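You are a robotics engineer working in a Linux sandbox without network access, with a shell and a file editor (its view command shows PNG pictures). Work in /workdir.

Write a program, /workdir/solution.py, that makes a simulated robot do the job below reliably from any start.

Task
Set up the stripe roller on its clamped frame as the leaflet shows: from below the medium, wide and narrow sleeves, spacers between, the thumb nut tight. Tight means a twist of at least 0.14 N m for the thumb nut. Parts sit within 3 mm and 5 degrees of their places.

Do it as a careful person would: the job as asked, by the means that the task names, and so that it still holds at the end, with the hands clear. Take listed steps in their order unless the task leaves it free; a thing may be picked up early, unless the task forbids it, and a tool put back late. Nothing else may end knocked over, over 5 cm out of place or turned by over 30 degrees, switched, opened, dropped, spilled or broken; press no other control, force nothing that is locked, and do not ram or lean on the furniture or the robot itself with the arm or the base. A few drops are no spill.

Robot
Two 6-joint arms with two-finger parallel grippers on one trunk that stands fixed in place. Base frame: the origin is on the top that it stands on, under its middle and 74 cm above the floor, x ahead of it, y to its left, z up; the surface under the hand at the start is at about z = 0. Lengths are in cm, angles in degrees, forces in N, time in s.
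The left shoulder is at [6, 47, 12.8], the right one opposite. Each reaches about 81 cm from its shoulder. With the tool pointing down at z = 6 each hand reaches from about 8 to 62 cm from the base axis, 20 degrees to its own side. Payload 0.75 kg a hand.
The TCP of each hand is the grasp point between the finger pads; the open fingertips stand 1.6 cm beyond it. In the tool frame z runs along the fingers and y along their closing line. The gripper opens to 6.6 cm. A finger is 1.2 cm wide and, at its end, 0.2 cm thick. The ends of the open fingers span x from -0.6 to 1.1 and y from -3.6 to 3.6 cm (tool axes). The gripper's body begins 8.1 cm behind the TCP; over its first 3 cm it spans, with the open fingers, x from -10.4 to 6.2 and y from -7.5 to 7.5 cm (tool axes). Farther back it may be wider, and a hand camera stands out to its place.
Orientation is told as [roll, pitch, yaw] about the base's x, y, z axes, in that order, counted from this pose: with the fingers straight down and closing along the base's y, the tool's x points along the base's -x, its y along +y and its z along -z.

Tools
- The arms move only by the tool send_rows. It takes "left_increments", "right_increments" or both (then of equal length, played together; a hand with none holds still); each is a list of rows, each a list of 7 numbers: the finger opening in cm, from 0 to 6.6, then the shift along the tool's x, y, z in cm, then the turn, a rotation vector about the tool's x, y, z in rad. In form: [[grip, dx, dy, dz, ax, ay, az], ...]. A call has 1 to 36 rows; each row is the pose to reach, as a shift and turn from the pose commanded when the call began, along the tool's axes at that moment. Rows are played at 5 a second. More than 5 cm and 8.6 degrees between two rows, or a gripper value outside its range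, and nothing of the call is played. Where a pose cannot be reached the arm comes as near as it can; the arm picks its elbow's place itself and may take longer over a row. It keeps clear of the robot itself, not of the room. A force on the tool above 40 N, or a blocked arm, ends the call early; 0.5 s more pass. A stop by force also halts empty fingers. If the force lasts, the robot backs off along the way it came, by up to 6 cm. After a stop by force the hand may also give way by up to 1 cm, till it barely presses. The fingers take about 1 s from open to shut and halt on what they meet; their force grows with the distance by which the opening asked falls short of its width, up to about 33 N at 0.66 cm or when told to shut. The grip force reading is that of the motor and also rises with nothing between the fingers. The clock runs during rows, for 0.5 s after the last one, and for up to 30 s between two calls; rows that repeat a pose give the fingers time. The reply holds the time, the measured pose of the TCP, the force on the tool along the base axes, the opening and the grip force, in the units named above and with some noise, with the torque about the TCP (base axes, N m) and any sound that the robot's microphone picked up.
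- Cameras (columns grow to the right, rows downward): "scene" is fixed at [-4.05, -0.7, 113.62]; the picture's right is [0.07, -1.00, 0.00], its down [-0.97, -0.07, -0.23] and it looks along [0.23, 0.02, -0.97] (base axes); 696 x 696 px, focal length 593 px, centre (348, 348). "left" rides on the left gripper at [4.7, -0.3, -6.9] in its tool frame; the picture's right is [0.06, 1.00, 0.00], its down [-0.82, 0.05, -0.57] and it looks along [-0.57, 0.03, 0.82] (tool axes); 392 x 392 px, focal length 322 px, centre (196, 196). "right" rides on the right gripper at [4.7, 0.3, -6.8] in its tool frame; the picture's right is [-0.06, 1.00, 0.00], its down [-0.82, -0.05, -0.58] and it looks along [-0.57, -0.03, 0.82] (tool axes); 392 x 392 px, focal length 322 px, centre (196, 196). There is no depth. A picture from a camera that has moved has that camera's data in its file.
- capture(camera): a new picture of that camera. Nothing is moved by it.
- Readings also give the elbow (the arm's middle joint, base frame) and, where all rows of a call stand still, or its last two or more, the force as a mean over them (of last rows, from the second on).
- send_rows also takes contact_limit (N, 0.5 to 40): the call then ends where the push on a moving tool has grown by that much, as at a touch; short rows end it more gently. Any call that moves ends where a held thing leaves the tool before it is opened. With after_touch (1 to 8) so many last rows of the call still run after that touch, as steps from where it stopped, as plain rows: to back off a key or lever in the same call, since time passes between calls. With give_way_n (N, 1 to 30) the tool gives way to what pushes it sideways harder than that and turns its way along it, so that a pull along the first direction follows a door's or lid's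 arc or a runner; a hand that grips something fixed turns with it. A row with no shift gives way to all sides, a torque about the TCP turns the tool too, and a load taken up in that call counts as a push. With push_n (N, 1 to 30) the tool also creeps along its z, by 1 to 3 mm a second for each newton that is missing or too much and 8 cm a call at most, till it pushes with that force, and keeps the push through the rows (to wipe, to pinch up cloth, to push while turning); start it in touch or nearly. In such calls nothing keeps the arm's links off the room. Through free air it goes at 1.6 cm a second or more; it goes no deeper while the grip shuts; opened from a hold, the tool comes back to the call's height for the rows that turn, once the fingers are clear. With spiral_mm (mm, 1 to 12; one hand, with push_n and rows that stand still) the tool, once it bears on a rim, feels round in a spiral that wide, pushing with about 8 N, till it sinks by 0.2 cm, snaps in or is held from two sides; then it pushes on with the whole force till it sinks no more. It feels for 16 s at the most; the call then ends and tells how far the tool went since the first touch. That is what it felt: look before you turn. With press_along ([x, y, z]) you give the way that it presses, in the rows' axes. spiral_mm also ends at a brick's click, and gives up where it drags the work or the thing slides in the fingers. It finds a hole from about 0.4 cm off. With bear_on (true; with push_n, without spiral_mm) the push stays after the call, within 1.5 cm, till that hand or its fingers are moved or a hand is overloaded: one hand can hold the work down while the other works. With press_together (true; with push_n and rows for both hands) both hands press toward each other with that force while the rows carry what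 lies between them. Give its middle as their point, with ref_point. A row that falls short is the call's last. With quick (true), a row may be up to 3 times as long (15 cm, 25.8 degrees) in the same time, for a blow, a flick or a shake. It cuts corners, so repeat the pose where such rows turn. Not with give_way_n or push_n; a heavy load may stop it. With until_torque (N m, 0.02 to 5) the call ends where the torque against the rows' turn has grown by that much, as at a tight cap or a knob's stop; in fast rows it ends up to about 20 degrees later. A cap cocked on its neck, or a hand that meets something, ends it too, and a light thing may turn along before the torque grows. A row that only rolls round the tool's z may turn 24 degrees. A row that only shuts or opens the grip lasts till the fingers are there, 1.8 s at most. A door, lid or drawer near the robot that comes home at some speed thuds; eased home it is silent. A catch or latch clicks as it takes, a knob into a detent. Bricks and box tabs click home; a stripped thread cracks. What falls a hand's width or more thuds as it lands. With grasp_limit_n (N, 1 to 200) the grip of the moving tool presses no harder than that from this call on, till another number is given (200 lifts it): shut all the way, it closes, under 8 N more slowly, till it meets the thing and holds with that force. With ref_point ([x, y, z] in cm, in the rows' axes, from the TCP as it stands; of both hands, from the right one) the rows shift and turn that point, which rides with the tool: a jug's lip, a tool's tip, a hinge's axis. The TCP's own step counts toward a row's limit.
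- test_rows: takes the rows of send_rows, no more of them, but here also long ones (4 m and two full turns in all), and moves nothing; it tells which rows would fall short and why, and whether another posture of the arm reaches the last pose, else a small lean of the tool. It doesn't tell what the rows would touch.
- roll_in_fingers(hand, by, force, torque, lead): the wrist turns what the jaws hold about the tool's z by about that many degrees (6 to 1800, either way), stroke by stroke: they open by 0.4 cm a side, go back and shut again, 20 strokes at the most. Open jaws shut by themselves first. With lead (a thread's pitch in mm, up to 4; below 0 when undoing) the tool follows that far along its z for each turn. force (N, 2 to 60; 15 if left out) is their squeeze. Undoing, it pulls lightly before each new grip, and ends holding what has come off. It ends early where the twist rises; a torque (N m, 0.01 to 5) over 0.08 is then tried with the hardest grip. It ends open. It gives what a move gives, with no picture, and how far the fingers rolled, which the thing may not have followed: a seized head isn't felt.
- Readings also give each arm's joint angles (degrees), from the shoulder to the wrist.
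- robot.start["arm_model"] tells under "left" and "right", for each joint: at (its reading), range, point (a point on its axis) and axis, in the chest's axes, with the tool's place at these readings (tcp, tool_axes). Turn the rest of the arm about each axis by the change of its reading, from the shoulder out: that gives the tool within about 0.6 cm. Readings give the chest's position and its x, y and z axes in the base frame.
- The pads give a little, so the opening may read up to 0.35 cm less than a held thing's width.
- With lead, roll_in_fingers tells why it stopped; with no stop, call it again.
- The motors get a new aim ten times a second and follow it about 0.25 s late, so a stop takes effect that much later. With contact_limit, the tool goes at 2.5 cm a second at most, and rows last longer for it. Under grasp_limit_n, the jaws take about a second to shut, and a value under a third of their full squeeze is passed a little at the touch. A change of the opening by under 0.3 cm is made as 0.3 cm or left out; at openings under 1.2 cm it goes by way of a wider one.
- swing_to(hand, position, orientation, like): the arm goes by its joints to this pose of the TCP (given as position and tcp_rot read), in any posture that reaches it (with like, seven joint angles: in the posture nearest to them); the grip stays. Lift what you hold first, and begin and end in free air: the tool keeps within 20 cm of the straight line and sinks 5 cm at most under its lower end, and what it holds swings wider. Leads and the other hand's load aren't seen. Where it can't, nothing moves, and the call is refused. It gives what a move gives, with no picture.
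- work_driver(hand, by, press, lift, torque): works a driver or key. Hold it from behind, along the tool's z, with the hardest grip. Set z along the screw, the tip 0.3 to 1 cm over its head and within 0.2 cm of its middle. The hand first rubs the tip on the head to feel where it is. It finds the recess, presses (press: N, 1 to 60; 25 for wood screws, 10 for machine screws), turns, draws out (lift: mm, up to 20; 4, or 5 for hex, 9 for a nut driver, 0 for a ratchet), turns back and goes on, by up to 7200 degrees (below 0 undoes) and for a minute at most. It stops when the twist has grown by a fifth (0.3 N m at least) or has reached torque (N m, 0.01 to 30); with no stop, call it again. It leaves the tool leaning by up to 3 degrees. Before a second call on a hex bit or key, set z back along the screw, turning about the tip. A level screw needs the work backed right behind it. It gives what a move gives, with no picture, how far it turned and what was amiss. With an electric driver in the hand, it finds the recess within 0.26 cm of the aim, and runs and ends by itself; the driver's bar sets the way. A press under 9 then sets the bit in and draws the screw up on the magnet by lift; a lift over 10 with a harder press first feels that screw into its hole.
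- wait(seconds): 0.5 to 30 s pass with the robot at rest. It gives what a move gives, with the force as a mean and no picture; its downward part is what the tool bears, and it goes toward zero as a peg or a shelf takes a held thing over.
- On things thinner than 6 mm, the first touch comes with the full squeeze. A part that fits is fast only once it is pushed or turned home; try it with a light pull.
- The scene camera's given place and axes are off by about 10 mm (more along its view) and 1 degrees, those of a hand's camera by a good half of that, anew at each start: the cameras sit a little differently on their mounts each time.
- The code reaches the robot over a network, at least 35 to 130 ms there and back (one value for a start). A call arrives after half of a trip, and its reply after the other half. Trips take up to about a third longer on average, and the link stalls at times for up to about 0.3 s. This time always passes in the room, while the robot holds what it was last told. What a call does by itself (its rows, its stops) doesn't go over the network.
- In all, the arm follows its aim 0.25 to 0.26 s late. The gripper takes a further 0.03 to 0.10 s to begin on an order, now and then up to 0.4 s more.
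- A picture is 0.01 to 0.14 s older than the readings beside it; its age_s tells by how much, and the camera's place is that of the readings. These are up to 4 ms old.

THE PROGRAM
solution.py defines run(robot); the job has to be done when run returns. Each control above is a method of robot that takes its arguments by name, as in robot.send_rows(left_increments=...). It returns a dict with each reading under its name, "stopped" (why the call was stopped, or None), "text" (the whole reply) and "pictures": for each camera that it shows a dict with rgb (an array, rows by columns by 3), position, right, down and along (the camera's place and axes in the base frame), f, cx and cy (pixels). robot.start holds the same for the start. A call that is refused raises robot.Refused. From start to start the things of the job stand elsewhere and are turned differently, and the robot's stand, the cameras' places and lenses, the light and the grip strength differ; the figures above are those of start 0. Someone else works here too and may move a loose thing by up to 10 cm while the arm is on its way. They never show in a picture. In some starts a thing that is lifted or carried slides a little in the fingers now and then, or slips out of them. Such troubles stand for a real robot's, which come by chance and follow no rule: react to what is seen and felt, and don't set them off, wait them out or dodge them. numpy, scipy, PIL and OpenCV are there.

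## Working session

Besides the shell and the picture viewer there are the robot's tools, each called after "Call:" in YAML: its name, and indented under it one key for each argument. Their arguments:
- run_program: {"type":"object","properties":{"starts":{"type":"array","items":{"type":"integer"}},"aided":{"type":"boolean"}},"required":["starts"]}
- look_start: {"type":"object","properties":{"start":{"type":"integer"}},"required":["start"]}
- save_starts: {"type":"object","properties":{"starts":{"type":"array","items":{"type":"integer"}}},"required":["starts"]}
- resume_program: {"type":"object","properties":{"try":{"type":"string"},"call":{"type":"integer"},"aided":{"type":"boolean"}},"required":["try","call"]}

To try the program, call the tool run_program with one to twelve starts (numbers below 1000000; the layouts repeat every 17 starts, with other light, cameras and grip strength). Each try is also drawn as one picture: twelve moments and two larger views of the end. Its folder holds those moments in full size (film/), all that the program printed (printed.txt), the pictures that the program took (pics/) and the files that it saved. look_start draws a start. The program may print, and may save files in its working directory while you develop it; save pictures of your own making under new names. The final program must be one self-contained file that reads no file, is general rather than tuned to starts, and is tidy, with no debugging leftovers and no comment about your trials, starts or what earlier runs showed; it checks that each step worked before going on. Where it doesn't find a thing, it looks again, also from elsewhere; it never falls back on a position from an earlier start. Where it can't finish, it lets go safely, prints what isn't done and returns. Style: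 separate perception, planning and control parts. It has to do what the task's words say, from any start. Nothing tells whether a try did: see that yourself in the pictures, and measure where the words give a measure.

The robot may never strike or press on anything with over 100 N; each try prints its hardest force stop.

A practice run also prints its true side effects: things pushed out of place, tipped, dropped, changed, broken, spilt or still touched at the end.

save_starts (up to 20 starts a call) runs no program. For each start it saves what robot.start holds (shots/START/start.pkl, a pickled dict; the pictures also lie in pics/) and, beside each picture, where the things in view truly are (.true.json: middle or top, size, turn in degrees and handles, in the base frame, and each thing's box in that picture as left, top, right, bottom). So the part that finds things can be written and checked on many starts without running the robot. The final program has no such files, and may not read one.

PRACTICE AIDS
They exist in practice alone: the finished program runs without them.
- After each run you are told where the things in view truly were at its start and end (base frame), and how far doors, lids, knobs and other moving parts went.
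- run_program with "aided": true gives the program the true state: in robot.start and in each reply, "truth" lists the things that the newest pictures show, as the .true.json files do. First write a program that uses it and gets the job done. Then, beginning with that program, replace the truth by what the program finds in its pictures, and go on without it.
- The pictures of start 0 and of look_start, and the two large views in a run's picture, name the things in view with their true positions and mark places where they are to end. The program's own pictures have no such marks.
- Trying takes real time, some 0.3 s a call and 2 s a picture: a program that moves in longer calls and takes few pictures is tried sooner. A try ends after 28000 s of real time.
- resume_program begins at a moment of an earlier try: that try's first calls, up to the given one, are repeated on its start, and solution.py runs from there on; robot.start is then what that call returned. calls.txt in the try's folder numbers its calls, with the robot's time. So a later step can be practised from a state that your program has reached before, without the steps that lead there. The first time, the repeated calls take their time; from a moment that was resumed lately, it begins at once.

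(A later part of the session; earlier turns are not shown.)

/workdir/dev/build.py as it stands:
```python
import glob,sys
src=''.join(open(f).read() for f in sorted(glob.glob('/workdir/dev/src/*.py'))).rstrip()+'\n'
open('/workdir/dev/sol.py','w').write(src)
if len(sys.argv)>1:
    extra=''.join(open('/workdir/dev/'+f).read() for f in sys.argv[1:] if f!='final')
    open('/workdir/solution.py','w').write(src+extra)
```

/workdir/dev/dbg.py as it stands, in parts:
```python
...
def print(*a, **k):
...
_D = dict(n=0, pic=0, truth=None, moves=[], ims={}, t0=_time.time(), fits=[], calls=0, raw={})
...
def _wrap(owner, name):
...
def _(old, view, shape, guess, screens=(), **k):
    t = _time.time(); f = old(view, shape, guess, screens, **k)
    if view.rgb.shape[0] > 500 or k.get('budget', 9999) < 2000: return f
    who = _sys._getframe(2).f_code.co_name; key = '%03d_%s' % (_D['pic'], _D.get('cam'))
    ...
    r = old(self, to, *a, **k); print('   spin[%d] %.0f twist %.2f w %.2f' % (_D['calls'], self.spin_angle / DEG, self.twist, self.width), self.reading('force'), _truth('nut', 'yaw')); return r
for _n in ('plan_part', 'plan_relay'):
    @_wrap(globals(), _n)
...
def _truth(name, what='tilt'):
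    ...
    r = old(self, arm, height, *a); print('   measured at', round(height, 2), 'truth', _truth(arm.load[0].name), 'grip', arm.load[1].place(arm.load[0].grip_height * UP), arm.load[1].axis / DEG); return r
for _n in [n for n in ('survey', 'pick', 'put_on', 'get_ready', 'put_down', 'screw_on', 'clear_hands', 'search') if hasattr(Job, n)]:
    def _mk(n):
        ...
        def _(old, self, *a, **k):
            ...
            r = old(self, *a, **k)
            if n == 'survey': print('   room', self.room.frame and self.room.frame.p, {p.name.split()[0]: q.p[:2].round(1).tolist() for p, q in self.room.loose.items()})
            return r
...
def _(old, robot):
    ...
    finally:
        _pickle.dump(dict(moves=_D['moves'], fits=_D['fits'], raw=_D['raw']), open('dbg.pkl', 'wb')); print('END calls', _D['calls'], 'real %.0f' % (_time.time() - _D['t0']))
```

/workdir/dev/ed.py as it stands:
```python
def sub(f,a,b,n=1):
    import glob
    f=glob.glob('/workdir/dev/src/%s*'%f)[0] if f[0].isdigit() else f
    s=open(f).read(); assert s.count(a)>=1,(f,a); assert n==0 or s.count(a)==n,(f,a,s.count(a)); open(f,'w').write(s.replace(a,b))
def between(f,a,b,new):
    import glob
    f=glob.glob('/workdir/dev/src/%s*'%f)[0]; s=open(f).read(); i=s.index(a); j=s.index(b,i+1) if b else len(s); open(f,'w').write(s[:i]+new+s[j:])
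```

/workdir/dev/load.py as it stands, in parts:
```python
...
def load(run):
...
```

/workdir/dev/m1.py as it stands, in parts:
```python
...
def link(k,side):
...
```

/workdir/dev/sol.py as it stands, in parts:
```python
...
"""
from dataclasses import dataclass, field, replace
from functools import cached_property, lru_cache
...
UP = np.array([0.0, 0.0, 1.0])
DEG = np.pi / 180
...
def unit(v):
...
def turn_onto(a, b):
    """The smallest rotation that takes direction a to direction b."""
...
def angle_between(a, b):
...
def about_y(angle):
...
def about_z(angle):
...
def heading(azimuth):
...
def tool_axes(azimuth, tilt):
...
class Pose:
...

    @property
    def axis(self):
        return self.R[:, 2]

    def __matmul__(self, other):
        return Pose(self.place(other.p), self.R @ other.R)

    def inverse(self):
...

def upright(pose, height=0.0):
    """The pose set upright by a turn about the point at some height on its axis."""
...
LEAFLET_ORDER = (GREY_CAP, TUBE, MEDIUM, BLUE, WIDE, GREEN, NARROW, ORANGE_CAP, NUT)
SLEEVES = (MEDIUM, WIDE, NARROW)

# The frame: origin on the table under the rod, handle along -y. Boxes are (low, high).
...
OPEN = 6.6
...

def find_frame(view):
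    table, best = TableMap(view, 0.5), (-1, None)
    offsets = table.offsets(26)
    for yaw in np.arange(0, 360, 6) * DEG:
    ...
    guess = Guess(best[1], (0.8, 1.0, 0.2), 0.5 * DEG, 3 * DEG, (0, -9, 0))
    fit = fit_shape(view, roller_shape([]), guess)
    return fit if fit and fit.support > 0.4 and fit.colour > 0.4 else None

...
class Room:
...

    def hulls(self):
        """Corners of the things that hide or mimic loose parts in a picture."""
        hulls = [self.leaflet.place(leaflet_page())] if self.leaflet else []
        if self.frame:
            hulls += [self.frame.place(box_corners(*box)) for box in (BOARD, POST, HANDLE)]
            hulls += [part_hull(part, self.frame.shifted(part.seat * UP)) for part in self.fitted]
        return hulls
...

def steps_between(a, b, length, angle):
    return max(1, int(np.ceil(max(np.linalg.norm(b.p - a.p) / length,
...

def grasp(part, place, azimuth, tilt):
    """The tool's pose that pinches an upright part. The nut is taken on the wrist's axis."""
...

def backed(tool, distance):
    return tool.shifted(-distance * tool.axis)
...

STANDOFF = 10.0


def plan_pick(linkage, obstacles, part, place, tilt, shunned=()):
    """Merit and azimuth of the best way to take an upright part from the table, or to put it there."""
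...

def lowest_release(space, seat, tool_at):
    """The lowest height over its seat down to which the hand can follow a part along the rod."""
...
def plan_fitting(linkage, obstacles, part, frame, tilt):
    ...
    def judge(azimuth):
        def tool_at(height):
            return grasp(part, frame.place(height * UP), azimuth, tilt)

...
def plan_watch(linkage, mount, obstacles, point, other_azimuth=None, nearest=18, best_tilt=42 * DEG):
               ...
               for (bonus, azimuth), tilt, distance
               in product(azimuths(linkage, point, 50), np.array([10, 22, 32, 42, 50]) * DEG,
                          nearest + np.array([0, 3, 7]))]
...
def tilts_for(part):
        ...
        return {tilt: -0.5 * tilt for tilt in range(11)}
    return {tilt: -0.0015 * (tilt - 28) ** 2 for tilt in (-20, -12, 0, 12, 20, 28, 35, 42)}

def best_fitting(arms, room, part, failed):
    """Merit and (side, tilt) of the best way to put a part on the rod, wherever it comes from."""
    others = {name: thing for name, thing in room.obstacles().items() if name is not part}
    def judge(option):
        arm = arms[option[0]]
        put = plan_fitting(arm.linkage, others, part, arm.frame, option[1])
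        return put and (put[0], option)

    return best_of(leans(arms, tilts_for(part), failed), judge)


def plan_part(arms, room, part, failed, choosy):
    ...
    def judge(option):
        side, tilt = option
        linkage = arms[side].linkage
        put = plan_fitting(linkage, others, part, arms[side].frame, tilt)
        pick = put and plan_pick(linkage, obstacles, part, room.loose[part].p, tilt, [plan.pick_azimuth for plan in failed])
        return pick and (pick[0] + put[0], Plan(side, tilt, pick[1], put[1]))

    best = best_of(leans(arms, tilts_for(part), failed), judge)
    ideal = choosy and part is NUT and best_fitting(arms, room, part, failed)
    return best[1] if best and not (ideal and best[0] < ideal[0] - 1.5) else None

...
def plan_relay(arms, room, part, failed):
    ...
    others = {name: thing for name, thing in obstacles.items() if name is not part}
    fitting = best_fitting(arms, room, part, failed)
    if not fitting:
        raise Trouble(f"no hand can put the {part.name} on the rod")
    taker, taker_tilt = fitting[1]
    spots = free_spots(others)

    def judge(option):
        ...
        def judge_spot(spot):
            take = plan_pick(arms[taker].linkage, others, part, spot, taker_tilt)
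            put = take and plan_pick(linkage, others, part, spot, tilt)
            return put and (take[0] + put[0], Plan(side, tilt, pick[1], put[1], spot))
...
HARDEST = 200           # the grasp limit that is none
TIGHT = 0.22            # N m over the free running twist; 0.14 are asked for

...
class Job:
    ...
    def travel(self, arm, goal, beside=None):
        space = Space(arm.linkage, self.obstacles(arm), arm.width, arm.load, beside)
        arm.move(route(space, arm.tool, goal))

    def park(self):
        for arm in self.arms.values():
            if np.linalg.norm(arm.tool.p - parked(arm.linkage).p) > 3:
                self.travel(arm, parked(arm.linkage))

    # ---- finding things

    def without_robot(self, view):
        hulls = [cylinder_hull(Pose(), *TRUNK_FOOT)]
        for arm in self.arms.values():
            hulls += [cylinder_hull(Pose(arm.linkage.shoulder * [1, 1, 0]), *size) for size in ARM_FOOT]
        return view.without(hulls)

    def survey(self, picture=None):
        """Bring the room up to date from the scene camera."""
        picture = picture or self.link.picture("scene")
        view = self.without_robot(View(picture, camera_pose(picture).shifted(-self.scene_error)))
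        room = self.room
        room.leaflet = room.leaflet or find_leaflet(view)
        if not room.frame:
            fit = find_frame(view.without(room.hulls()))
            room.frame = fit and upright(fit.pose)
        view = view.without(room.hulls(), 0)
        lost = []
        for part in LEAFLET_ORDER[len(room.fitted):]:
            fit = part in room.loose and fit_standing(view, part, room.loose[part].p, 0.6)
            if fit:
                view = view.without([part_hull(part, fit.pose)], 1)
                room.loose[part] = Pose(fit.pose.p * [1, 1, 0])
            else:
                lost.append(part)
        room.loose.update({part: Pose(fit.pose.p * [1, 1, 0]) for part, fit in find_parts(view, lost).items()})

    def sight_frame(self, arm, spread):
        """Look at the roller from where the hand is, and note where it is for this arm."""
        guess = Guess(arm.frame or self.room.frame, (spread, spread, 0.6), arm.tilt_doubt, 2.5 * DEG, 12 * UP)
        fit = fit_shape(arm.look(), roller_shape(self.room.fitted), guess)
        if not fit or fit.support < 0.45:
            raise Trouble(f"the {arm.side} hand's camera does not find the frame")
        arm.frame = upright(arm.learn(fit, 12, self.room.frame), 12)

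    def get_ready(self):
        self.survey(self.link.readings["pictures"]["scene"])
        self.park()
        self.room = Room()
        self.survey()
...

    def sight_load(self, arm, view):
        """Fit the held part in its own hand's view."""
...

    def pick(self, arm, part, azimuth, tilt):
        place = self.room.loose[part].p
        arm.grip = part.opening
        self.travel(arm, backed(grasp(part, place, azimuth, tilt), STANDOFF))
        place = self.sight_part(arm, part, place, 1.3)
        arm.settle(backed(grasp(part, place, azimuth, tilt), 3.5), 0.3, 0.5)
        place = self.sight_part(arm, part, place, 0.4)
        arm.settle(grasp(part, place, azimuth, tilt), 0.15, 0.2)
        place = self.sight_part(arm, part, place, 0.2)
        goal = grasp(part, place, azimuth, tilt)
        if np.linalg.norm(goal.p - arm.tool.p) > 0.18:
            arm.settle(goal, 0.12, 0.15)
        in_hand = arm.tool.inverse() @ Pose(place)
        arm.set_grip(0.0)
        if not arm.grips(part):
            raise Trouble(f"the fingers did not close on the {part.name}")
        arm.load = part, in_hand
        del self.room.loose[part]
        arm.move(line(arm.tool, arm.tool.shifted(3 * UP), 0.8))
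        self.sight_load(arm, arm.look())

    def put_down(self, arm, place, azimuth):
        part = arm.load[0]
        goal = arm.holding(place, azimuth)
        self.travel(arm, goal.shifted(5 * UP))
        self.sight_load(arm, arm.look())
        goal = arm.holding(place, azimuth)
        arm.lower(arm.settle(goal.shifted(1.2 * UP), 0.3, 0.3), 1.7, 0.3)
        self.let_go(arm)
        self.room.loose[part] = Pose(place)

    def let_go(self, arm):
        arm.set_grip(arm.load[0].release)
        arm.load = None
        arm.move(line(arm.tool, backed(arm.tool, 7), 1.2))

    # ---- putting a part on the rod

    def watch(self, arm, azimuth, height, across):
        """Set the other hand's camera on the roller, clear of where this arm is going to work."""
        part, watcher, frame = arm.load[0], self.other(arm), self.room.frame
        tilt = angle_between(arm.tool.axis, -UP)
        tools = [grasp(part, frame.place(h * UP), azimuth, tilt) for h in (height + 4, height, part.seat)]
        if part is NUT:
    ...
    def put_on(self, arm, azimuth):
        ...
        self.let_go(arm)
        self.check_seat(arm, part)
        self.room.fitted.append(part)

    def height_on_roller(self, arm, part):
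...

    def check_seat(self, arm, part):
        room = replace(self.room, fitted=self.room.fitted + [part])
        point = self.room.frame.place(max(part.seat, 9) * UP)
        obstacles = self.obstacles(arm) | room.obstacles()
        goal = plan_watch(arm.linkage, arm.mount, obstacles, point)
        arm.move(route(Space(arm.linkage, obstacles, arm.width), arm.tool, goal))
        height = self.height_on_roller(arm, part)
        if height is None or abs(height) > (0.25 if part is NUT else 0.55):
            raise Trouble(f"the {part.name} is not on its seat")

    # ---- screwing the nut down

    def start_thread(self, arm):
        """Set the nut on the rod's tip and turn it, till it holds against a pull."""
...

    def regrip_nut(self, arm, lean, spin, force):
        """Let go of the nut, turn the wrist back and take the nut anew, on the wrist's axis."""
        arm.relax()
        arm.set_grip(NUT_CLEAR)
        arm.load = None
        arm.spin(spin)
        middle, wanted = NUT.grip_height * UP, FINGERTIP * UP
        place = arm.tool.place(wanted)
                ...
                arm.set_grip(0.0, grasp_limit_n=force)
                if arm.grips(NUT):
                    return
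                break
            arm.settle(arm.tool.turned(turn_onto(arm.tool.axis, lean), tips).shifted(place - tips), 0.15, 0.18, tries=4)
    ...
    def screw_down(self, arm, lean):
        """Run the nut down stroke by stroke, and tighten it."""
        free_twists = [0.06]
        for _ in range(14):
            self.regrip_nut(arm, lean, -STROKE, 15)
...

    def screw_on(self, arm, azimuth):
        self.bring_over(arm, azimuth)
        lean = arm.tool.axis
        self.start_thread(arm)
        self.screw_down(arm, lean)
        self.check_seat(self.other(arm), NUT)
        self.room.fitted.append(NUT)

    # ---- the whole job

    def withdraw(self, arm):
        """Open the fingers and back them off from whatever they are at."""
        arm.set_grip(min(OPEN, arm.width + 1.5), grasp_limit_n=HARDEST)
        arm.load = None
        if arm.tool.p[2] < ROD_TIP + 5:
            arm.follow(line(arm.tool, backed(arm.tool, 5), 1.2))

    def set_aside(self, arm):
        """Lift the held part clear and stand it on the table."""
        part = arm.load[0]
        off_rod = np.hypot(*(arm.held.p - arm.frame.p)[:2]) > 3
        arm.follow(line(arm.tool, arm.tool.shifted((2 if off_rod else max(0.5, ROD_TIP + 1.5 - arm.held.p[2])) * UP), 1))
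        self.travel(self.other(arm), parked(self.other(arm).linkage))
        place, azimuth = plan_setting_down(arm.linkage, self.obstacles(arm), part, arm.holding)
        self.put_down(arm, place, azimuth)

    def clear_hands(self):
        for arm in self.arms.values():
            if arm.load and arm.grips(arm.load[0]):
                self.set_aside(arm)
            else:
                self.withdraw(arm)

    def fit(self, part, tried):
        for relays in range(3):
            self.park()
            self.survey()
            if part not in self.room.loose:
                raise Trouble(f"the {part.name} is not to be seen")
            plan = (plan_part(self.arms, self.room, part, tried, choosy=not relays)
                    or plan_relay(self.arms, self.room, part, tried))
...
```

```bash
cd /workdir/runs; grep -h "height_on_roller" 02[34]*/log.txt | awk '{print $4,$5,$6}' | paste - - | awk '{print $4,$5}' | sed 's/[sc]//g' | sort -n | awk '{printf "%s/%s ", $1,$2}'; echo; grep -h "sight_part" 02[34]*/log.txt | awk '{print $4,$5}' | sed 's/[sc]//g' | sort -n | head -30 | awk '{printf "%s/%s ", $1,$2}'; cat ../dev/load.py; cat ../dev/t9.py | head -30
```

```text
0.73/0.99 0.75/0.99 0.75/0.99 0.76/0.13 0.76/0.21 0.76/0.75 0.76/0.95 0.76/0.99 0.77/0.11 0.77/0.43 0.77/0.66 0.77/0.88 0.77/1.00 0.77/1.00 0.78/0.11 0.78/0.16 0.78/0.74 0.78/0.98 0.80/0.11 0.80/0.13 0.80/0.37 0.80/0.59 0.80/0.88 0.80/0.89 0.81/0.54 0.81/0.76 0.81/0.77 0.81/0.86 0.81/0.88 0.81/0.89 0.81/0.97 0.81/0.98 0.82/0.43 0.82/0.60 0.82/0.74 0.82/0.88 0.83/0.78 0.83/0.88 0.83/0.88 0.83/0.88 0.83/0.97 0.83/1.00 0.83/1.00 0.84/0.62 0.84/0.88 0.84/0.90 0.85/0.40 0.85/0.42 0.85/0.45 0.85/0.76 0.85/0.89 0.85/0.91 0.85/1.00 0.85/1.00 0.86/0.55 0.86/0.57 0.86/0.59 0.86/0.60 0.86/0.62 0.86/0.66 0.86/0.78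 0.86/0.84 0.86/0.88 0.86/0.88 0.86/0.91 0.86/0.95 0.86/0.98 0.87/0.36 0.87/0.37 0.87/0.39 0.87/0.61 0.87/0.66 0.87/0.81 0.87/0.96 0.87/1.00 0.88/0.57 0.88/0.79 0.88/0.81 0.88/0.87 0.88/0.94 0.89/0.45 0.89/0.60 0.89/0.78 0.89/0.78 0.89/0.79 0.89/0.81 0.89/1.00 0.90/0.80 0.90/0.80 0.90/1.00 0.91/1.00 0.91/1.00 0.91/1.00 0.92/0.41 0.93/0.82 
0.04/1.00 0.04/1.00 0.04/1.00 0.05/1.00 0.06/0.38 0.19/0.00 0.22/0.24 0.51/1.00 0.52/1.00 0.54/1.00 0.55/1.00 0.56/1.00 0.57/0.86 0.58/0.96 0.59/0.82 0.60/0.91 0.60/1.00 0.61/0.98 0.61/1.00 0.63/1.00 0.64/0.92 0.65/0.99 0.65/1.00 0.66/0.98 0.66/0.99 0.66/1.00 0.67/0.90 0.67/0.98 0.69/1.00 0.70/0.92 import pickle,glob,numpy as np,cv2
import sol as S
def load(run):
    return pickle.load(open(glob.glob('/workdir/runs/%s*/dbg.pkl'%run)[0],'rb'))
def view_of(D,f):
    q=dict(D['raw'][f['key']]); q['rgb']=cv2.imdecode(q['rgb'],1)
    v=S.View(q,S.Pose(*f['cam'])); v.clear=np.unpackbits(f['clear'])[:v.clear.size].reshape(v.clear.shape).astype(np.float32); return v
def shape_of(d):
    s=S.Shape(); s.__dict__.update(d); return s
def screens_of(f): return [(shape_of(s),S.Pose(p,R)) for s,p,R in f['screens']]
def guess_of(f):
    g=f['guess']; return S.Guess(S.Pose(g[0],g[1]),*g[2:])
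from load import *
import viz,time,sys
from sol import *
np.set_printoptions(precision=2,suppress=True,linewidth=200)
def cases():
    for run in sorted(glob.glob('/workdir/runs/02[13]_start*')):
        k=int(run.split('start')[1]); D=load(run.split('/')[-1]+'/../'+run.split('/')[-1]) 
        for f in D['fits']:
            if f['who']=='find_mount': yield k,f['key'].split('_')[1],view_of(D,f),guess_of(f).pose,2*abs(f['shape']['lines'][0][0][1])
import os
if not os.path.exists('mounts.pkl'):
    C=[(k,s,v.rgb.astype('u1'),v.f,v.centre,v.pose.p,v.pose.R,t.p,t.R,w) for k,s,v,t,w in cases()]
    for k in range(17):
        st=pickle.load(open('/workdir/shots/%d/start.pkl'%k,'rb'))
        for s in('left','right'):
            v=View(st['pictures'][s]); R=Rotation.from_euler('xyz',st[s+'_tcp_rot'],degrees=True).as_matrix()@FINGERS_DOWN
            C.append((k,s,v.rgb.astype('u1'),v.f,v.centre,v.pose.p,v.pose.R,np.array(st[s+'_position']),R,st[s+'_grip_width']))
    pickle.dump(C,open('mounts.pkl','wb'))
C=sorted(pickle.load(open('mounts.pkl','rb')),key=lambda c:c[:2])
def shape(width):
    s=fingers_shape(width); return s
ims=[]
for k,s,rgb,f,c,p,R,tp,tR,w in C:
    v=View(dict(rgb=rgb,f=f,cx=c[0]+.5,cy=c[1]+.5),Pose(p,R)); tool=Pose(tp,tR); out=[]
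    for kw,sp in((dict(count=4),0.45),(dict(count=20,budget=80000),0.6)):
        t=time.time(); fit=fit_shape(v,fingers_shape(w),Guess(tool,sp,0.4*DEG,0.4*DEG,(4.7,0,-6.9)),**kw)
        out.append('s%.2f %s %.1fs'%(fit.support,(fit.pose.inverse()@v.pose).p-(tool.inverse()@v.pose).p,time.time()-t))
    print(k,s[0],*out); ims.append(cv2.resize(viz.overlay(S,v,[(fingers_shape(w),fit.pose)],text='%d %s'%(k,s)),(196,196),interpolation=cv2.INTER_AREA))
viz.grid(ims,cols=10)
```

```bash
cd /workdir/dev; cp -r src src_024; cat > e.py <<'EOF'
from ed import *
# ---------------- geometry / things
sub('10','''from dataclasses import''','''from contextlib import suppress
from dataclasses import''')
sub('10','''def upright(pose, height=0.0):''','''def stands(pose):
    """Whether a pose is exactly one of standing on the table."""
    return pose.p[2] == 0 and pose.axis[2] == 1


def upright(pose, height=0.0):''')
sub('20','''    @property
    def opening(self):''','''    @property
    def is_reversible(self):
        """Whether it is the same either way up."""
        return self.section[:, 0].min() > 1

    @property
    def opening(self):''')
sub('20','''SLEEVES = (MEDIUM, WIDE, NARROW)
''','')
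# ---------------- survey
sub('40','''def find_frame(view):''','''def resting(part, place, axis):
    """The pose of a part with its axis along a direction, its middle over a place and its lowest point as high."""
    radii, heights = (part.section - [0, part.height / 2]).T
    rise = (radii * np.hypot(*axis[:2]) - heights * axis[2]).max()
    return Pose(place + rise * UP - part.height / 2 * axis, turn_onto(UP, axis))


def find_stray(view, part, frame):
    """The best fit of a part that may rest any way up, on the table or on the frame's board; or None."""
    table, middle = TableMap(view, 0.3), part.height / 2 * UP
    offsets = table.offsets(part.height / 2 + part.radius + 2)

    def blobs(axis, count):
        along, across, _ = np.abs(np.moveaxis(offsets @ about_z(np.arctan2(axis[1], axis[0])), 2, 0))
        length = part.height / 2 * np.hypot(*axis[:2]) + part.radius * abs(axis[2])
        out, level = np.maximum(along - length, across - part.radius), resting(part, 0 * UP, axis).place(middle)[2]
        return table.peaks(table.share(part.colour, level, out < 0) - table.share(part.colour, level, abs(out - 1.3) < 0.4),
                           count, 4)

    leans = {90: 24} if part is TUBE else {25: 6, 50: 10, 90: 16, 135: 10, 179.9: 1}
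    axes = [about_z(2 * np.pi * k / count) @ about_y(lean * DEG) @ UP for lean, count in leans.items() for k in range(count)]
    axes = [axis for axis in axes if not part.is_reversible or axis @ [0, 0.01, 1] > -1e-9]
    rings = likely_places(table, part, 3)
    options = [(place, UP) for place in rings]
    options += [(place, axis) for axis in axes for place in (rings[:1] if part.colour == "grey" else blobs(axis, 1))]
    fits = []
    for place, axis in options:
        pose = resting(part, place, axis)
        if frame and gap_to_boxes(frame.local([place + UP]), np.zeros(1), np.array([BOARD])) < 0:
            sight = view.pose.p - pose.place(middle)
            pose = pose.shifted(BOARD[1][2] / sight[2] * sight)
        fits.append(fit_shape(view, part_shape(part), Guess(pose, 0.5, 6 * DEG, pivot=middle), count=2, budget=4000))
    fit = max(filter(None, fits), key=lambda fit: fit.score, default=None)
    return fit if is_good(fit, part) and fit.support > 0.5 and fit.seen > 0.6 else None


def find_on_rod(view, part, roller, pose):
    """The best fit of a part anywhere on the rod of a roller at a pose, or None."""
    guesses = [Guess(pose @ Pose(part.seat * UP), (0.1, 0.1, 0.33), 1 * DEG)]
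    guesses += [Guess(pose @ Pose(height * UP), 0.4, 6 * DEG) for height in np.arange(part.entry + 0.3, part.seat, -1.8)]
    fits = [fit_shape(view, part_shape(part), guess, [(roller, pose)], budget=10000) for guess in guesses]
    fit = max(filter(None, fits), key=lambda fit: fit.score + 0.05 * (fit is fits[0]), default=None)
    return fit if is_clear(fit) and fit.support > 0.55 and fit.seen > 0.5 else None


def find_frame(view):''')
# ---------------- planning
sub('50','''    def hulls(self):
        """Corners of the things that hide or mimic loose parts in a picture."""
        hulls = [self.leaflet.place(leaflet_page())] if self.leaflet else []
        if self.frame:
            hulls += [self.frame.place(box_corners(*box)) for box in (BOARD, POST, HANDLE)]
''','''    def is_at_rod(self, pose):
        return pose.p[2] > WASHER_TOP - 1 and np.hypot(*(pose.p - self.frame.p)[:2]) < 3

    def hulls(self, boxes=(BOARD, POST, HANDLE)):
        """Corners of the things that hide or mimic loose parts in a picture."""
        hulls = [self.leaflet.place(leaflet_page())] if self.leaflet else []
        if self.frame:
            hulls += [self.frame.place(box_corners(*box)) for box in boxes]
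''')
between('50','def grasp(part','def backed(','''def grasp(part, pose, azimuth, tilt):
    """The tool's pose that pinches a part; both angles count as if it stood. The nut is taken on the wrist's axis."""
    axes = tool_axes(azimuth, tilt)
    tip = FINGERTIP * UP if part is NUT and abs(tilt) < 11 * DEG else FINGERTIP
    return pose @ Pose(part.grip_height * UP - axes @ tip, axes)


''')
between('50','def plan_pick(','def lowest_release(','''def plan_pick(linkage, obstacles, part, pose, tilt, shunned=()):
    """Merit and azimuth of the best way to take a part from a pose, or to put it there."""
    space = Space(linkage, obstacles, part.opening, beside=part)

    def judge(azimuth):
        tool = grasp(part, pose, azimuth, tilt)
        slant = abs(tool.R[2, 1])
        if tool.place(FINGERTIP)[2] - slant * part.opening / 2 < 0.3:
            return None
        merit = space.merit([backed(tool, d) for d in (0, 2, 5, STANDOFF)] + [tool.shifted(h * UP) for h in (3, 8)])
        return None if merit is None else (merit - 4 * slant, azimuth)

    def malus(azimuth):
        return sum(angle_between(heading(azimuth), heading(other)) < 25 * DEG for other in shunned)

    return best_of([(bonus - malus(azimuth), azimuth) for bonus, azimuth in azimuths(linkage, pose.p, 170)], judge)


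''')
sub('50','grasp(part, frame.place(height * UP), azimuth, tilt)','grasp(part, Pose(frame.place(height * UP)), azimuth, tilt)')
sub('50','np.array([10, 22, 32, 42, 50]) * DEG','np.array([-10, 10, 22, 32, 42, 50]) * DEG')
sub('50','for tilt in (-20, -12, 0, 12, 20, 28, 35, 42)}','for tilt in (-40, -20, -12, 0, 12, 20, 28, 35, 42, 48)}')
sub('50','''    """Merit and (side, tilt) of the best way to put a part on the rod, wherever it comes from."""''','''    """Merit and plan of the best way to put a part on the rod, wherever it comes from."""''')
sub('50','''        arm = arms[option[0]]
        put = plan_fitting(arm.linkage, others, part, arm.frame, option[1])
        return put and (put[0], option)

    return best_of(leans(arms, tilts_for(part), failed), judge)
''','''        side, tilt = option
        put = plan_fitting(arms[side].linkage, others, part, arms[side].frame, tilt)
        return put and (put[0], Plan(side, tilt, put[1], put[1]))

    best = best_of(leans(arms, tilts_for(part), failed), judge)
    if not best:
        raise Trouble(f"no hand can put the {part.name} on the rod")
    return best
''')
sub('50','''        pick = put and plan_pick(linkage, obstacles, part, room.loose[part].p, tilt, [plan.pick_azimuth for plan in failed])''',
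'''        pick = put and plan_pick(linkage, obstacles, part, room.loose[part], tilt, [plan.pick_azimuth for plan in failed])''')
sub('50','''    fitting = best_fitting(arms, room, part, failed)
    if not fitting:
        raise Trouble(f"no hand can put the {part.name} on the rod")
    taker, taker_tilt = fitting[1]
''','''    taker = best_fitting(arms, room, part, failed)[1]
''')
sub('50','room.loose[part].p, tilt,','room.loose[part], tilt,')
sub('50','''            take = plan_pick(arms[taker].linkage, others, part, spot, taker_tilt)
            put = take and plan_pick(linkage, others, part, spot, tilt)''','''            take = plan_pick(arms[taker.side].linkage, others, part, Pose(spot), taker.tilt)
            put = take and plan_pick(linkage, others, part, Pose(spot), tilt)''')
# ---------------- job
between('70','    # ---- finding things','    def sight_load(','''    # ---- finding things

    def without_robot(self, view):
        hulls = [cylinder_hull(Pose(), *TRUNK_FOOT)]
        for arm in self.arms.values():
            hulls += [cylinder_hull(Pose(arm.linkage.shoulder * [1, 1, 0]), *size) for size in ARM_FOOT]
        return view.without(hulls)

    def survey(self):
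        """Bring the room up to date from the scene camera; gives the parts that it sees standing."""
        picture = self.link.picture("scene")
        view = self.without_robot(View(picture, camera_pose(picture).shifted(-self.scene_error)))
        room, seen = self.room, {}
        room.leaflet = room.leaflet or find_leaflet(view)
        room.frame = room.frame or find_frame(view.without(room.hulls()))
        view = view.without(room.hulls(), 0)
        for part, pose in room.loose.items():
            fit = stands(pose) and fit_standing(view, part, pose.p, 0.6)
            if fit:
                seen[part] = fit
                view = view.without([part_hull(part, fit.pose)], 1)
        seen |= find_parts(view, [part for part in LEAFLET_ORDER if part not in [*seen, *room.fitted]])
        room.loose |= {part: Pose(fit.pose.p * [1, 1, 0]) for part, fit in seen.items()}
        return list(seen)

    def looks_over_table(self, near):
        """Views of the hands' cameras down on all of the table, beginning with some places."""
        grid = sorted(LOOKOUTS, key=lambda spot: min((np.linalg.norm(spot - place) for place in near), default=0))
        for spot in near + grid:
            arm = self.arms["left" if spot[1] > 0 else "right"]
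            self.park(self.other(arm))
            with suppress(Trouble):
                self.travel(arm, plan_watch(arm.linkage, arm.mount, self.obstacles(arm), spot, nearest=34, best_tilt=-0.3))
                yield self.without_robot(arm.look())

    def face_roller(self, arm, tilt=25 * DEG):
        self.travel(arm, plan_watch(arm.linkage, arm.mount, self.obstacles(arm), self.room.frame.place(11 * UP),
                                    nearest=28, best_tilt=tilt))

    def sight_frame(self, arm, spread, view=None):
        """Find the roller in a hand's view, and note where it is for this arm."""
        guess = Guess(arm.frame or self.room.frame, (spread, spread, 0.6), arm.tilt_doubt, 2.5 * DEG, 12 * UP)
        fit = fit_shape(view or arm.look(), roller_shape(self.room.fitted), guess)
        if not fit or fit.support < 0.45:
            raise Trouble(f"the {arm.side} hand's camera does not find the frame")
        arm.frame = upright(arm.learn(fit, 12, self.room.frame), 12)
        return fit

    def get_ready(self, attempt):
        """Find the things with the arms out of the way, and bring the three cameras to agree."""
        self.survey()
        self.park()
        self.room = room = Room()
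        self.survey()
        if not room.frame:
            room.frame = next(filter(None, map(find_frame, self.looks_over_table([]))), None)
        if not room.frame:
            raise Trouble("the frame is not to be seen")
        for arm in self.arms.values():
            arm.frame = None
            arm.set_grip(OPEN)
            is_sure = arm.find_mount()
            self.face_roller(arm, (25, 10, 40)[attempt % 3] * DEG)
            if not is_sure:
                arm.find_mount()
            self.sight_frame(arm, 1.8)
        error = room.frame.p - np.mean([arm.frame.p for arm in self.arms.values()], 0)
        self.scene_error = room.frame.p * UP + error * [1, 1, 0]
        room.shift(-self.scene_error)

    def search_rod(self, part):
        """Where a part is on the rod, by the hand that sees it lower; None if neither does."""
        found = []
        for arm in self.arms.values():
            with suppress(Trouble):
                self.face_roller(arm)
                view = arm.look()
                frame = self.sight_frame(arm, 0.8, view).pose
                fit = find_on_rod(view, part, roller_shape(self.room.fitted), frame)
                if fit:
                    found.append(self.room.frame @ frame.inverse() @ fit.pose)
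        return min(found, key=lambda pose: pose.p[2], default=None)

    def search_table(self, part, near):
        """Where and how a part rests, by the hands' cameras; None if they do not find it."""
        room = self.room
        known = room.hulls((POST, HANDLE)) + [part_hull(*thing) for thing in room.loose.items() if thing[0] is not part]
        for view in self.looks_over_table(near):
            fit = find_stray(view.without(known, 4), part, room.frame)
            if fit:
                return fit.pose
        return None

    def locate(self, part, is_doubtful):
        """Find a part by the scene camera and, where that fails or may mislead, by the hands' cameras."""
        room, last = self.room, self.room.loose.get(part)
        self.park()
        if part in self.survey() and not is_doubtful and not (last and room.is_at_rod(last)):
            return room.loose[part]
        near = [pose.p * [1, 1, 0] for pose in {room.loose.get(part), last} if pose]
        pose = self.search_rod(part) or self.search_table(part, near)
        self.park()
        if not pose:
            raise Trouble(f"the {part.name} is not to be seen")
        room.loose[part] = as_it_rests(part, pose, [arm.linkage for arm in self.arms.values()])
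        return room.loose[part]

    # ---- taking a part

    def check_identity(self, part, view, guess, score):
        """Make sure from close by that a sleeve is not one of the others."""
        loose = self.room.loose
        for other in [other for other in loose if other is not part and other.colour == part.colour]:
            fit = fit_shape(view, part_shape(other), guess)
            if fit and fit.support > 0.6 and fit.score > score + 0.08:
                loose[part], loose[other] = loose[other], loose[part]
                raise Trouble(f"what was taken for the {part.name} is the {other.name}")

    def sight_part(self, arm, part, pose, spread):
        """Where a part is, by the hand's camera. One that stands on the table also shows how the arm is off."""
        view, is_standing = arm.look(), stands(self.room.loose[part])
        guess = Guess(pose, (spread, spread, min(spread, 0.6)) if is_standing else spread,
                      arm.tilt_doubt if is_standing else 5 * DEG, pivot=part.grip_height * UP)
        fit = fit_shape(view, part_shape(part), guess, [(roller_shape(self.room.fitted), arm.frame)])
        if spread > 1:
            self.check_identity(part, view, guess, fit.score if fit else 0)
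        if not is_clear(fit):
            raise Trouble(f"the {part.name} is not where it was")
        if not is_standing:
            return fit.pose
        pose = Pose(upright(arm.learn(fit, part.grip_height), part.grip_height).p)
        self.room.loose[part] = Pose(pose.p * [1, 1, 0])
        return pose

''')
between('70','    def pick(self','    # ---- putting a part on','''    def pick(self, arm, part, azimuth, tilt):
        pose = self.room.loose[part]
        arm.grip = part.opening
        self.travel(arm, backed(grasp(part, pose, azimuth, tilt), STANDOFF))
        pose = self.sight_part(arm, part, pose, 1.3)
        arm.settle(backed(grasp(part, pose, azimuth, tilt), 3.5), 0.3, 0.5)
        pose = self.sight_part(arm, part, pose, 0.4)
        arm.settle(grasp(part, pose, azimuth, tilt), 0.15, 0.2)
        pose = self.sight_part(arm, part, pose, 0.2)
        goal = grasp(part, pose, azimuth, tilt)
        if np.linalg.norm(goal.p - arm.tool.p) > 0.18:
            arm.settle(goal, 0.12, 0.15)
        in_hand = arm.tool.inverse() @ pose
        arm.set_grip(0.0, grasp_limit_n=HARDEST)
        if not arm.grips(part):
            raise Trouble(f"the fingers did not close on the {part.name}")
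        arm.load = part, in_hand
        del self.room.loose[part]
        self.lift(arm)
        self.sight_load(arm, arm.look())

    def lift(self, arm):
        """Lift the held part straight up, off the table or off the rod."""
        rise = max(0.5, ROD_TIP + 1.5 - arm.held.p[2]) if self.room.is_at_rod(arm.held) else 3
        goal = arm.tool.shifted(rise * UP)
        arm.move(line(arm.tool, goal, 0.8))
        if arm.miss(goal)[2] < -max(1.3, 0.2 * rise) and arm.reading("force")[2] < -PRESSING:
            raise Trouble(f"the {arm.load[0].name} does not come up")

    def put_down(self, arm, place, azimuth):
        part = arm.load[0]
        self.travel(arm, arm.holding(place, azimuth).shifted(5 * UP))
        with suppress(Trouble):
            self.sight_load(arm, arm.look())
        arm.lower(arm.settle(arm.holding(place, azimuth).shifted(1.2 * UP), 0.3, 0.3), 1.7, 0.3)
        self.let_go(arm)
        self.room.loose[part] = Pose(place)

    def let_go(self, arm):
        part = arm.load[0]
        self.room.loose[part] = arm.held
        arm.set_grip(part.release)
        arm.load = None
        arm.move(line(arm.tool, backed(arm.tool, 7), 1.2))

''')
sub('70','''        tilt = angle_between(arm.tool.axis, -UP)
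        tools = [grasp(part, frame.place(h * UP), azimuth, tilt) for h in (height + 4, height, part.seat)]''',
'''        tools = [arm.holding(frame.place(h * UP), azimuth) for h in (height + 4, height, part.seat)]''')
sub('70','''        self.check_seat(arm, part)
        self.room.fitted.append(part)
''','''        self.check_seat(arm, part)
''')
between('70','    def check_seat(','    # ---- screwing','''    def check_seat(self, arm, part):
        room = self.room
        room.loose[part] = room.frame.shifted(part.seat * UP)
        self.travel(arm, plan_watch(arm.linkage, arm.mount, self.obstacles(arm) | {part: np.empty((0, 4))},
                                    room.frame.place(max(part.seat, 9) * UP)))
        height = self.height_on_roller(arm, part)
        if height is None or abs(height) > (0.25 if part is NUT else SEATED):
            raise Trouble(f"the {part.name} is not on its seat")
        room.note_fitted(part)

''')
between('70','    def start_thread(','    def regrip_nut(','''    def nut_holds(self, arm):
        """Pull lightly at the gripped nut, and tell whether the thread holds it."""
        low = arm.tool
        arm.move(line(low, low.shifted(0.9 * UP), 0.3), free=False)
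        if arm.tool.p[2] - low.p[2] > 0.3:
            return False
        arm.move([arm.tool.shifted(-0.05 * UP)], free=False)
        return True

    def start_thread(self, arm):
        """Set the nut on the rod's tip and turn it, till it holds against a pull."""
        start = arm.spin_angle
        for _ in range(4):
            goal = self.line_up(arm, ROD_TIP + 0.5, 0.08)
            arm.lower(goal, 1.1, 0.28)
            is_free = not arm.spin(STROKE, 12 * DEG, until_torque=0.15)
            low = arm.tool
            if is_free and self.nut_holds(arm):
                return
            arm.settle(low.shifted(1.2 * UP), 0.3, 0.3)
            arm.spin(start)
        raise Trouble("the thumb nut does not take the thread")

''')
sub('70','''        arm.set_grip(NUT_CLEAR)
        arm.load = None
        arm.spin(spin)
''','''        arm.set_grip(NUT_CLEAR)
        arm.spin(spin)
''')
sub('70','''                if arm.grips(NUT):
                    return
''','''                if arm.grips(NUT):
                    return fit.pose
''')
sub('70','''        free_twists = [0.06]
''','''        free_twists, arm.load = [0.06], None
        self.room.loose[NUT] = self.room.frame.shifted((NUT.seat + 0.3) * UP)
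''')
between('70','    def screw_on(',None,'''    def screw_on(self, arm, azimuth):
        self.bring_over(arm, azimuth)
        lean = arm.tool.axis
        self.start_thread(arm)
        self.screw_down(arm, lean)
        self.check_seat(self.other(arm), NUT)

    def go_on_screwing(self, arm, azimuth, tilt):
        """Take the nut where it is on the rod, and screw it down from there."""
        goal = grasp(NUT, Pose(arm.frame.place(self.room.loose[NUT].p * UP)), azimuth, tilt)
        arm.grip = NUT_CLEAR
        self.travel(arm, backed(goal, 2.5), beside=NUT)
        pose = self.sight_part(arm, NUT, self.room.loose[NUT], 0.8)
        arm.settle(grasp(NUT, Pose(pose.p), azimuth, tilt), 0.2, 0.25)
        pose = self.regrip_nut(arm, goal.axis, arm.spin_angle, HARDEST)
        in_hand = arm.tool.inverse() @ pose
        if self.nut_holds(arm):
            self.screw_down(arm, goal.axis)
            self.check_seat(self.other(arm), NUT)
        else:
            arm.load = NUT, in_hand
            del self.room.loose[NUT]
            self.screw_on(arm, azimuth)

    # ---- the whole job

    def set_aside(self, arm):
        """Lift the held part clear and stand it on the table."""
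        self.lift(arm)
        self.park(self.other(arm))
        self.put_down(arm, *plan_setting_down(arm.linkage, self.obstacles(arm), arm.load[0], arm.holding))

    def clear_hand(self, arm):
        """Stand what the hand holds on the table; failing that, open the fingers and back them off."""
        for _ in range(2):
            if arm.load and arm.grips(arm.load[0]):
                with suppress(Trouble):
                    return self.set_aside(arm)
        if arm.load:
            self.room.loose[arm.load[0]], arm.load = arm.held, None
        arm.set_grip(min(OPEN, max(arm.width + 1.5, NUT_CLEAR)))
        if arm.tool.p[2] < ROD_TIP + 2:
            arm.follow(line(arm.tool, backed(arm.tool, 4), 1.2))

    def carry_out(self, part, plan):
        arm = self.arms[plan.side]
        try:
            if part is NUT and self.room.is_at_rod(self.room.loose[NUT]):
                return self.go_on_screwing(arm, plan.put_azimuth, plan.tilt)
            self.pick(arm, part, plan.pick_azimuth, plan.tilt)
            if plan.place is not None:
                return self.put_down(arm, plan.place, plan.put_azimuth)
            return (self.screw_on if part is NUT else self.put_on)(arm, plan.put_azimuth)
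        except Trouble:
            self.clear_hand(arm)
            raise

    def fit(self, part, failed, attempt):
        """Bring a part from wherever it is to its seat; plans that fail are added to a list."""
        room = self.room
        for relays in range(3):
            pose = self.locate(part, attempt > 1 and not relays)
            if not room.is_at_rod(pose) or part is not NUT and pose.p[2] > part.seat + SEATED:
                plan = (plan_part(self.arms, room, part, failed, choosy=not relays)
                        or plan_relay(self.arms, room, part, failed))
            elif part is NUT:
                plan = best_fitting(self.arms, room, part, failed)[1]
            else:
                return room.note_fitted(part)
            failed.append(plan)
            self.carry_out(part, plan)
            failed.pop()
            if part in room.fitted:
                return
        raise Trouble(f"the {part.name} cannot be brought to the rod")

    def run(self):
        persist(self.get_ready)
        for part in LEAFLET_ORDER:
            persist(self.fit, part, [])


def persist(step, *arguments):
    """Try a step several times; it is told the number of the attempt."""
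    for attempt in range(ATTEMPTS - 1):
        try:
            return step(*arguments, attempt)
        except Trouble as trouble:
            print("Trying again:", trouble)
    return step(*arguments, ATTEMPTS - 1)


def run(robot):
    job = Job(robot)
    try:
        job.run()
        print("Done: all parts are on the rod and the thumb nut is tight.")
    except Trouble as trouble:
        missing = ", ".join(part.name for part in LEAFLET_ORDER if part not in job.room.fitted)
        print(f"Not done: {trouble}. Still to be fitted: {missing}.")
    for arm in job.arms.values():
        with suppress(Trouble):
            job.park(arm)
''')
sub('70','''    def park(self):
        for arm in self.arms.values():
''','''    def park(self, *arms):
        for arm in arms or self.arms.values():
''')
sub('70','''TIGHT = 0.22 ''','''SEATED = 0.6            # a part that misses its seat stands higher than that
ATTEMPTS = 6
TIGHT = 0.22 ''')
sub('70','''self.obstacles(arm) | {part: np.empty((0, 4))},
                                    room''','''self.obstacles(arm),
                                    room''')
sub('50','''    def is_at_rod(self, pose):''','''    def note_fitted(self, part):
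        del self.loose[part]
        self.fitted.append(part)

    def is_at_rod(self, pose):''')
sub('50','''STANDOFF = 10.0
''','''def as_it_rests(part, pose, linkages):
    """A found pose, made exact if it stands on the table. A part that is the same either way up gets
    that end for its top which is higher or, if it lies, nearer to an arm."""
    middle = pose.place(part.height / 2 * UP)
    to_arm = min((linkage.shoulder - middle for linkage in linkages), key=np.linalg.norm)
    axis = -pose.axis if part.is_reversible and pose.axis @ (UP + 0.3 * unit(to_arm * [1, 1, 0])) < 0 else pose.axis
    foot = middle - part.height / 2 * axis
    if angle_between(axis, UP) < 9 * DEG and foot[2] < BOARD[1][2] / 2:
        return Pose(middle * [1, 1, 0])
    return Pose(foot, turn_onto(UP, axis))


''')
sub('50','''def steps_between(''','''STANDOFF = 10.0     # from where a hand first looks at what it is going to take
LOOKOUTS = [np.array([x, y, 0.0]) for x, y in product((16, 31, 46), (-50, -30, -10, 10, 30, 50)) if (x, abs(y)) != (16, 50)]


def steps_between(''')
sub('40','''    fit = fit_shape(view, roller_shape([]), guess)
    return fit if fit and fit.support > 0.4 and fit.colour > 0.4 else None''','''    fit = fit_shape(view, roller_shape([]), guess)
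    return upright(fit.pose) if fit and fit.support > 0.4 and fit.colour > 0.4 else None''')
sub('40','''def find_frame(view):
''','''def find_frame(view):
    """Pose of the frame, or None."""
''')
sub('dbg.py',"'clear_hands', 'search')","'clear_hand', 'search_rod', 'search_table', 'go_on_screwing')")
sub('dbg.py',"""            if n == 'survey':""","""            if n.startswith('search'): print('>' + n, a[0].name, r and (r.p, np.round(r.axis, 2)), 'truth', _truth(a[0].name))
            if n == 'survey':""")
sub('dbg.py',"k.get('budget', 9999) < 2000","k.get('budget', 99999) < 10001")
sub('dbg.py',"""for _n in ('plan_part',""","""for _n in ('find_stray', 'find_on_rod'):
    @_wrap(globals(), _n)
    def _(old, view, part, *a):
        t = _time.time(); f = old(view, part, *a); key = '%03d_%s' % (_D['pic'], _D.get('cam'))
        txt = '%s %s' % (old.__name__, 'None' if not f else 's%.2f c%.2f v%.2f' % (f.support, f.colour, f.seen))
        print('     fit', key, txt, '' if not f else (f.pose.p, f.pose.axis), '%.1fs' % (_time.time() - t), _truth(part.name))
        _D.setdefault('strays', []).append(dict(key=key, who=old.__name__, part=part.name, cam=(view.pose.p, view.pose.R), clear=np.packbits(view.clear > .5), truth=_D['truth'], frame=a[-1] and (a[-1].p, a[-1].R)))
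        cv2.imwrite('fit/%s.jpg' % key, _viz.overlay(_S, view, [(part_shape(part), f.pose, ())] if f else [], text=key + ' ' + txt))
        return f
for _n in ('plan_part',""")
sub('dbg.py',"dict(moves=_D['moves'],","dict(strays=_D.get('strays'), moves=_D['moves'],")
EOF
python3 e.py && python3 build.py dbg.py && python3 -m pyflakes sol.py; cat viz.py | head -30; cat ex1.py | head -20; cat t8.py
```

```text
import numpy as np, cv2, json
def pic(run,name):
    f=f'/workdir/runs/{run}/pics/{name}'; d=json.load(open(f+'.json')); d['rgb']=cv2.imread(f+'.png')[...,::-1].copy(); return d
def overlay(S,view,items,z=1,gamma=0.7,text='',im=None):
    if im is None: im=cv2.resize((255*(view.rgb[...,::-1]/255)**gamma).astype('u1'),None,fx=z,fy=z,interpolation=cv2.INTER_CUBIC)
    for shape,pose,*scr in items:
        if pose is None: continue
        _,w,uv,n,_=S.traced(view,shape,pose,(0,0,0),scr[0] if scr else ())
        if not len(uv): continue
        cl=S.lookup(view.clear,uv)>.99; off,st=S.nearest_edges(view,uv,n,1.5)
        for p,c,o,s in zip(uv,cl,off,st):
            if abs(p).max()<2000: cv2.circle(im,(int((p[0]+.5)*z),int((p[1]+.5)*z)),0 if z<2 else 1,(255,128,0) if not c else (0,255,0) if s>.12 and abs(o)<.9 else (0,0,255),-1)
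    for i,t in enumerate(text.split('\n')): cv2.putText(im,t,(3,im.shape[0]-6-14*i),0,0.42,(0,255,255),1)
    return im
def grid(ims,out='/workdir/dev/s.png',cols=4):
    ims=list(ims)
    while len(ims)%cols: ims.append(ims[0]*0)
    cv2.imwrite(out,np.vstack([np.hstack(ims[i:i+cols]) for i in range(0,len(ims),cols)]))

import pickle
np.set_printoptions(precision=2, suppress=True, linewidth=200)
def run(robot):
    job=Job(robot); arm=job.arms['right']; L=arm.linkage; job.park(); rng=np.random.default_rng(0); out=[]
    def rec(tag,goal):
        r=job.link.readings
        out.append(dict(tag=tag,goal=(goal.p,goal.R),aim=(arm.aim.p,arm.aim.R),read=(arm.read.p,arm.read.R),q=r['right_joint angles'] if 'right_joint angles' in r else r['right_joint_angles'],F=r['right_force'],T=r['right_ft_torque'],text=r['text'] if 'short' in r['text'] else '',sag=arm.sag))
    for tilt in (6,):
        p=L.shoulder*[1,1,0]+53.8*heading(0.75)+18.9*UP
        base=grasp(NUT,p,0.75,tilt*DEG)
        job.travel(arm,base); rec('go',base)
        for k in range(14):
            goal=base.shifted(rng.uniform(-0.4,0.4,3))
            for i in range(4):
                arm.settle(goal,0,0,tries=1); rec('settle',goal)
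        for k in range(14):
            goal=base.shifted(rng.uniform(-0.4,0.4,3))
            for i in range(8):
                arm.send([arm.aim.shifted(goal.place(FINGERTIP)-arm.tool.place(FINGERTIP))]); rec('creep',goal)
from t4 import *
import sol as S
def dry(i):
    s,r=room_of(i); L={h:Linkage(s['arm_model'][h],np.array(s['chest position'])) for h in('left','right')}; t=time.time()
    class Rb: start=s
    job=Job(Rb); job.room=r; log=[]; worst=[9,None]
    class A(Arm):
        tool=None; width=6.6
    for h,a in job.arms.items():
        tl=a.tool; a.__class__=A; a.tool=tl; a.frame=r.frame
    def travel(arm,goal,beside=None,tag=''):
        sp=Space(arm.linkage,job.obstacles(arm),arm.width,arm.load,beside); w=None
        try: w=route(sp,arm.tool,goal)
        except Trouble:
            print(i,cur,arm.side,'goal',goal.p,arm.linkage.angles(goal)/DEG,'ease %.1f'%arm.linkage.ease(goal),{getattr(k,'name',k):round(Space(arm.linkage,{k:v}).gap(goal),1) for k,v in job.obstacles(arm).items() if Space(arm.linkage,{k:v}).gap(goal)<5}); raise
        g=min(sp.gap(x) for x in w)
        if g<0.8: log.append('%s:%s %.1f(%.1f,%.1f)'%(cur[0],tag or sys._getframe(1).f_code.co_name,g,sp.gap(arm.tool),sp.gap(goal)))
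        arm.tool=goal
    job.travel=travel; cur=['start']
    job.park()
    for arm in job.arms.values(): travel(arm,plan_watch(arm.linkage,arm.mount,job.obstacles(arm),r.frame.place(10*UP),nearest=28,best_tilt=25*DEG))
    out=[]
    for part in LEAFLET_ORDER:
        cur[0]=part.name[:4]
        if part not in r.loose: r.fitted.append(part); out.append('?'); continue
        while True:
            job.park()
            p=plan_part(job.arms,r,part,[],True) or plan_relay(job.arms,r,part,[]); arm=job.arms[p.side]; place=r.loose[part].p
            out.append('%s%d%s'%(p.side[0],round(p.tilt/DEG),'' if p.place is None else '*'))
            g=grasp(part,place,p.pick_azimuth,p.tilt); travel(arm,backed(g,STANDOFF),tag='standoff')
            arm.load=part,g.inverse()@Pose(place); arm.width=part.grip_width; del r.loose[part]; arm.tool=g.shifted(3*UP)
            if p.place is None: break
            g=arm.holding(p.place,p.put_azimuth); travel(arm,g.shifted(5*UP),tag='relay'); arm.load=None; arm.tool=backed(g,7); r.loose[part]=Pose(p.place)
        az=p.put_azimuth
        travel(arm,arm.holding(r.frame.place((ROD_TIP+1.4+(0.8 if part is NUT else 1.5))*UP),az),tag='over')
        job.watch(arm,az,ROD_TIP-0.7,az)
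        if part is TUBE:
            arm.tool=arm.holding(r.frame.place((part.entry+0.7)*UP),az); job.watch(arm,az,part.entry,az)
        sp=Space(arm.linkage,r.obstacles(),part.release,beside='roller')
        low=lowest_release(sp,part.seat,lambda h:arm.holding(r.frame.place(h*UP),az))
        if low>part.seat+0.1: out[-1]+='(%.1f)'%(low-part.seat)
        arm.tool=backed(arm.holding(r.frame.place(low*UP),az),3.5 if part is NUT else 7); arm.load=None; arm.width=part.release; r.fitted.append(part)
        a=job.other(arm) if part is NUT else arm
        travel(a,plan_watch(a.linkage,a.mount,job.obstacles(a),r.frame.place(max(part.seat,9)*UP)),tag='seat')
    job.park()
    print(i,' '.join(out),'|',log,'%.0fs'%(time.time()-t),flush=True)
for i in map(int,sys.argv[1:]):
    try: dry(i)
    except Trouble as e:
        import traceback; print(i,'TROUBLE',e,[f.name+':%d'%f.lineno for f in traceback.extract_tb(e.__traceback__)],flush=True)
python3.13: No module named pyflakes
```

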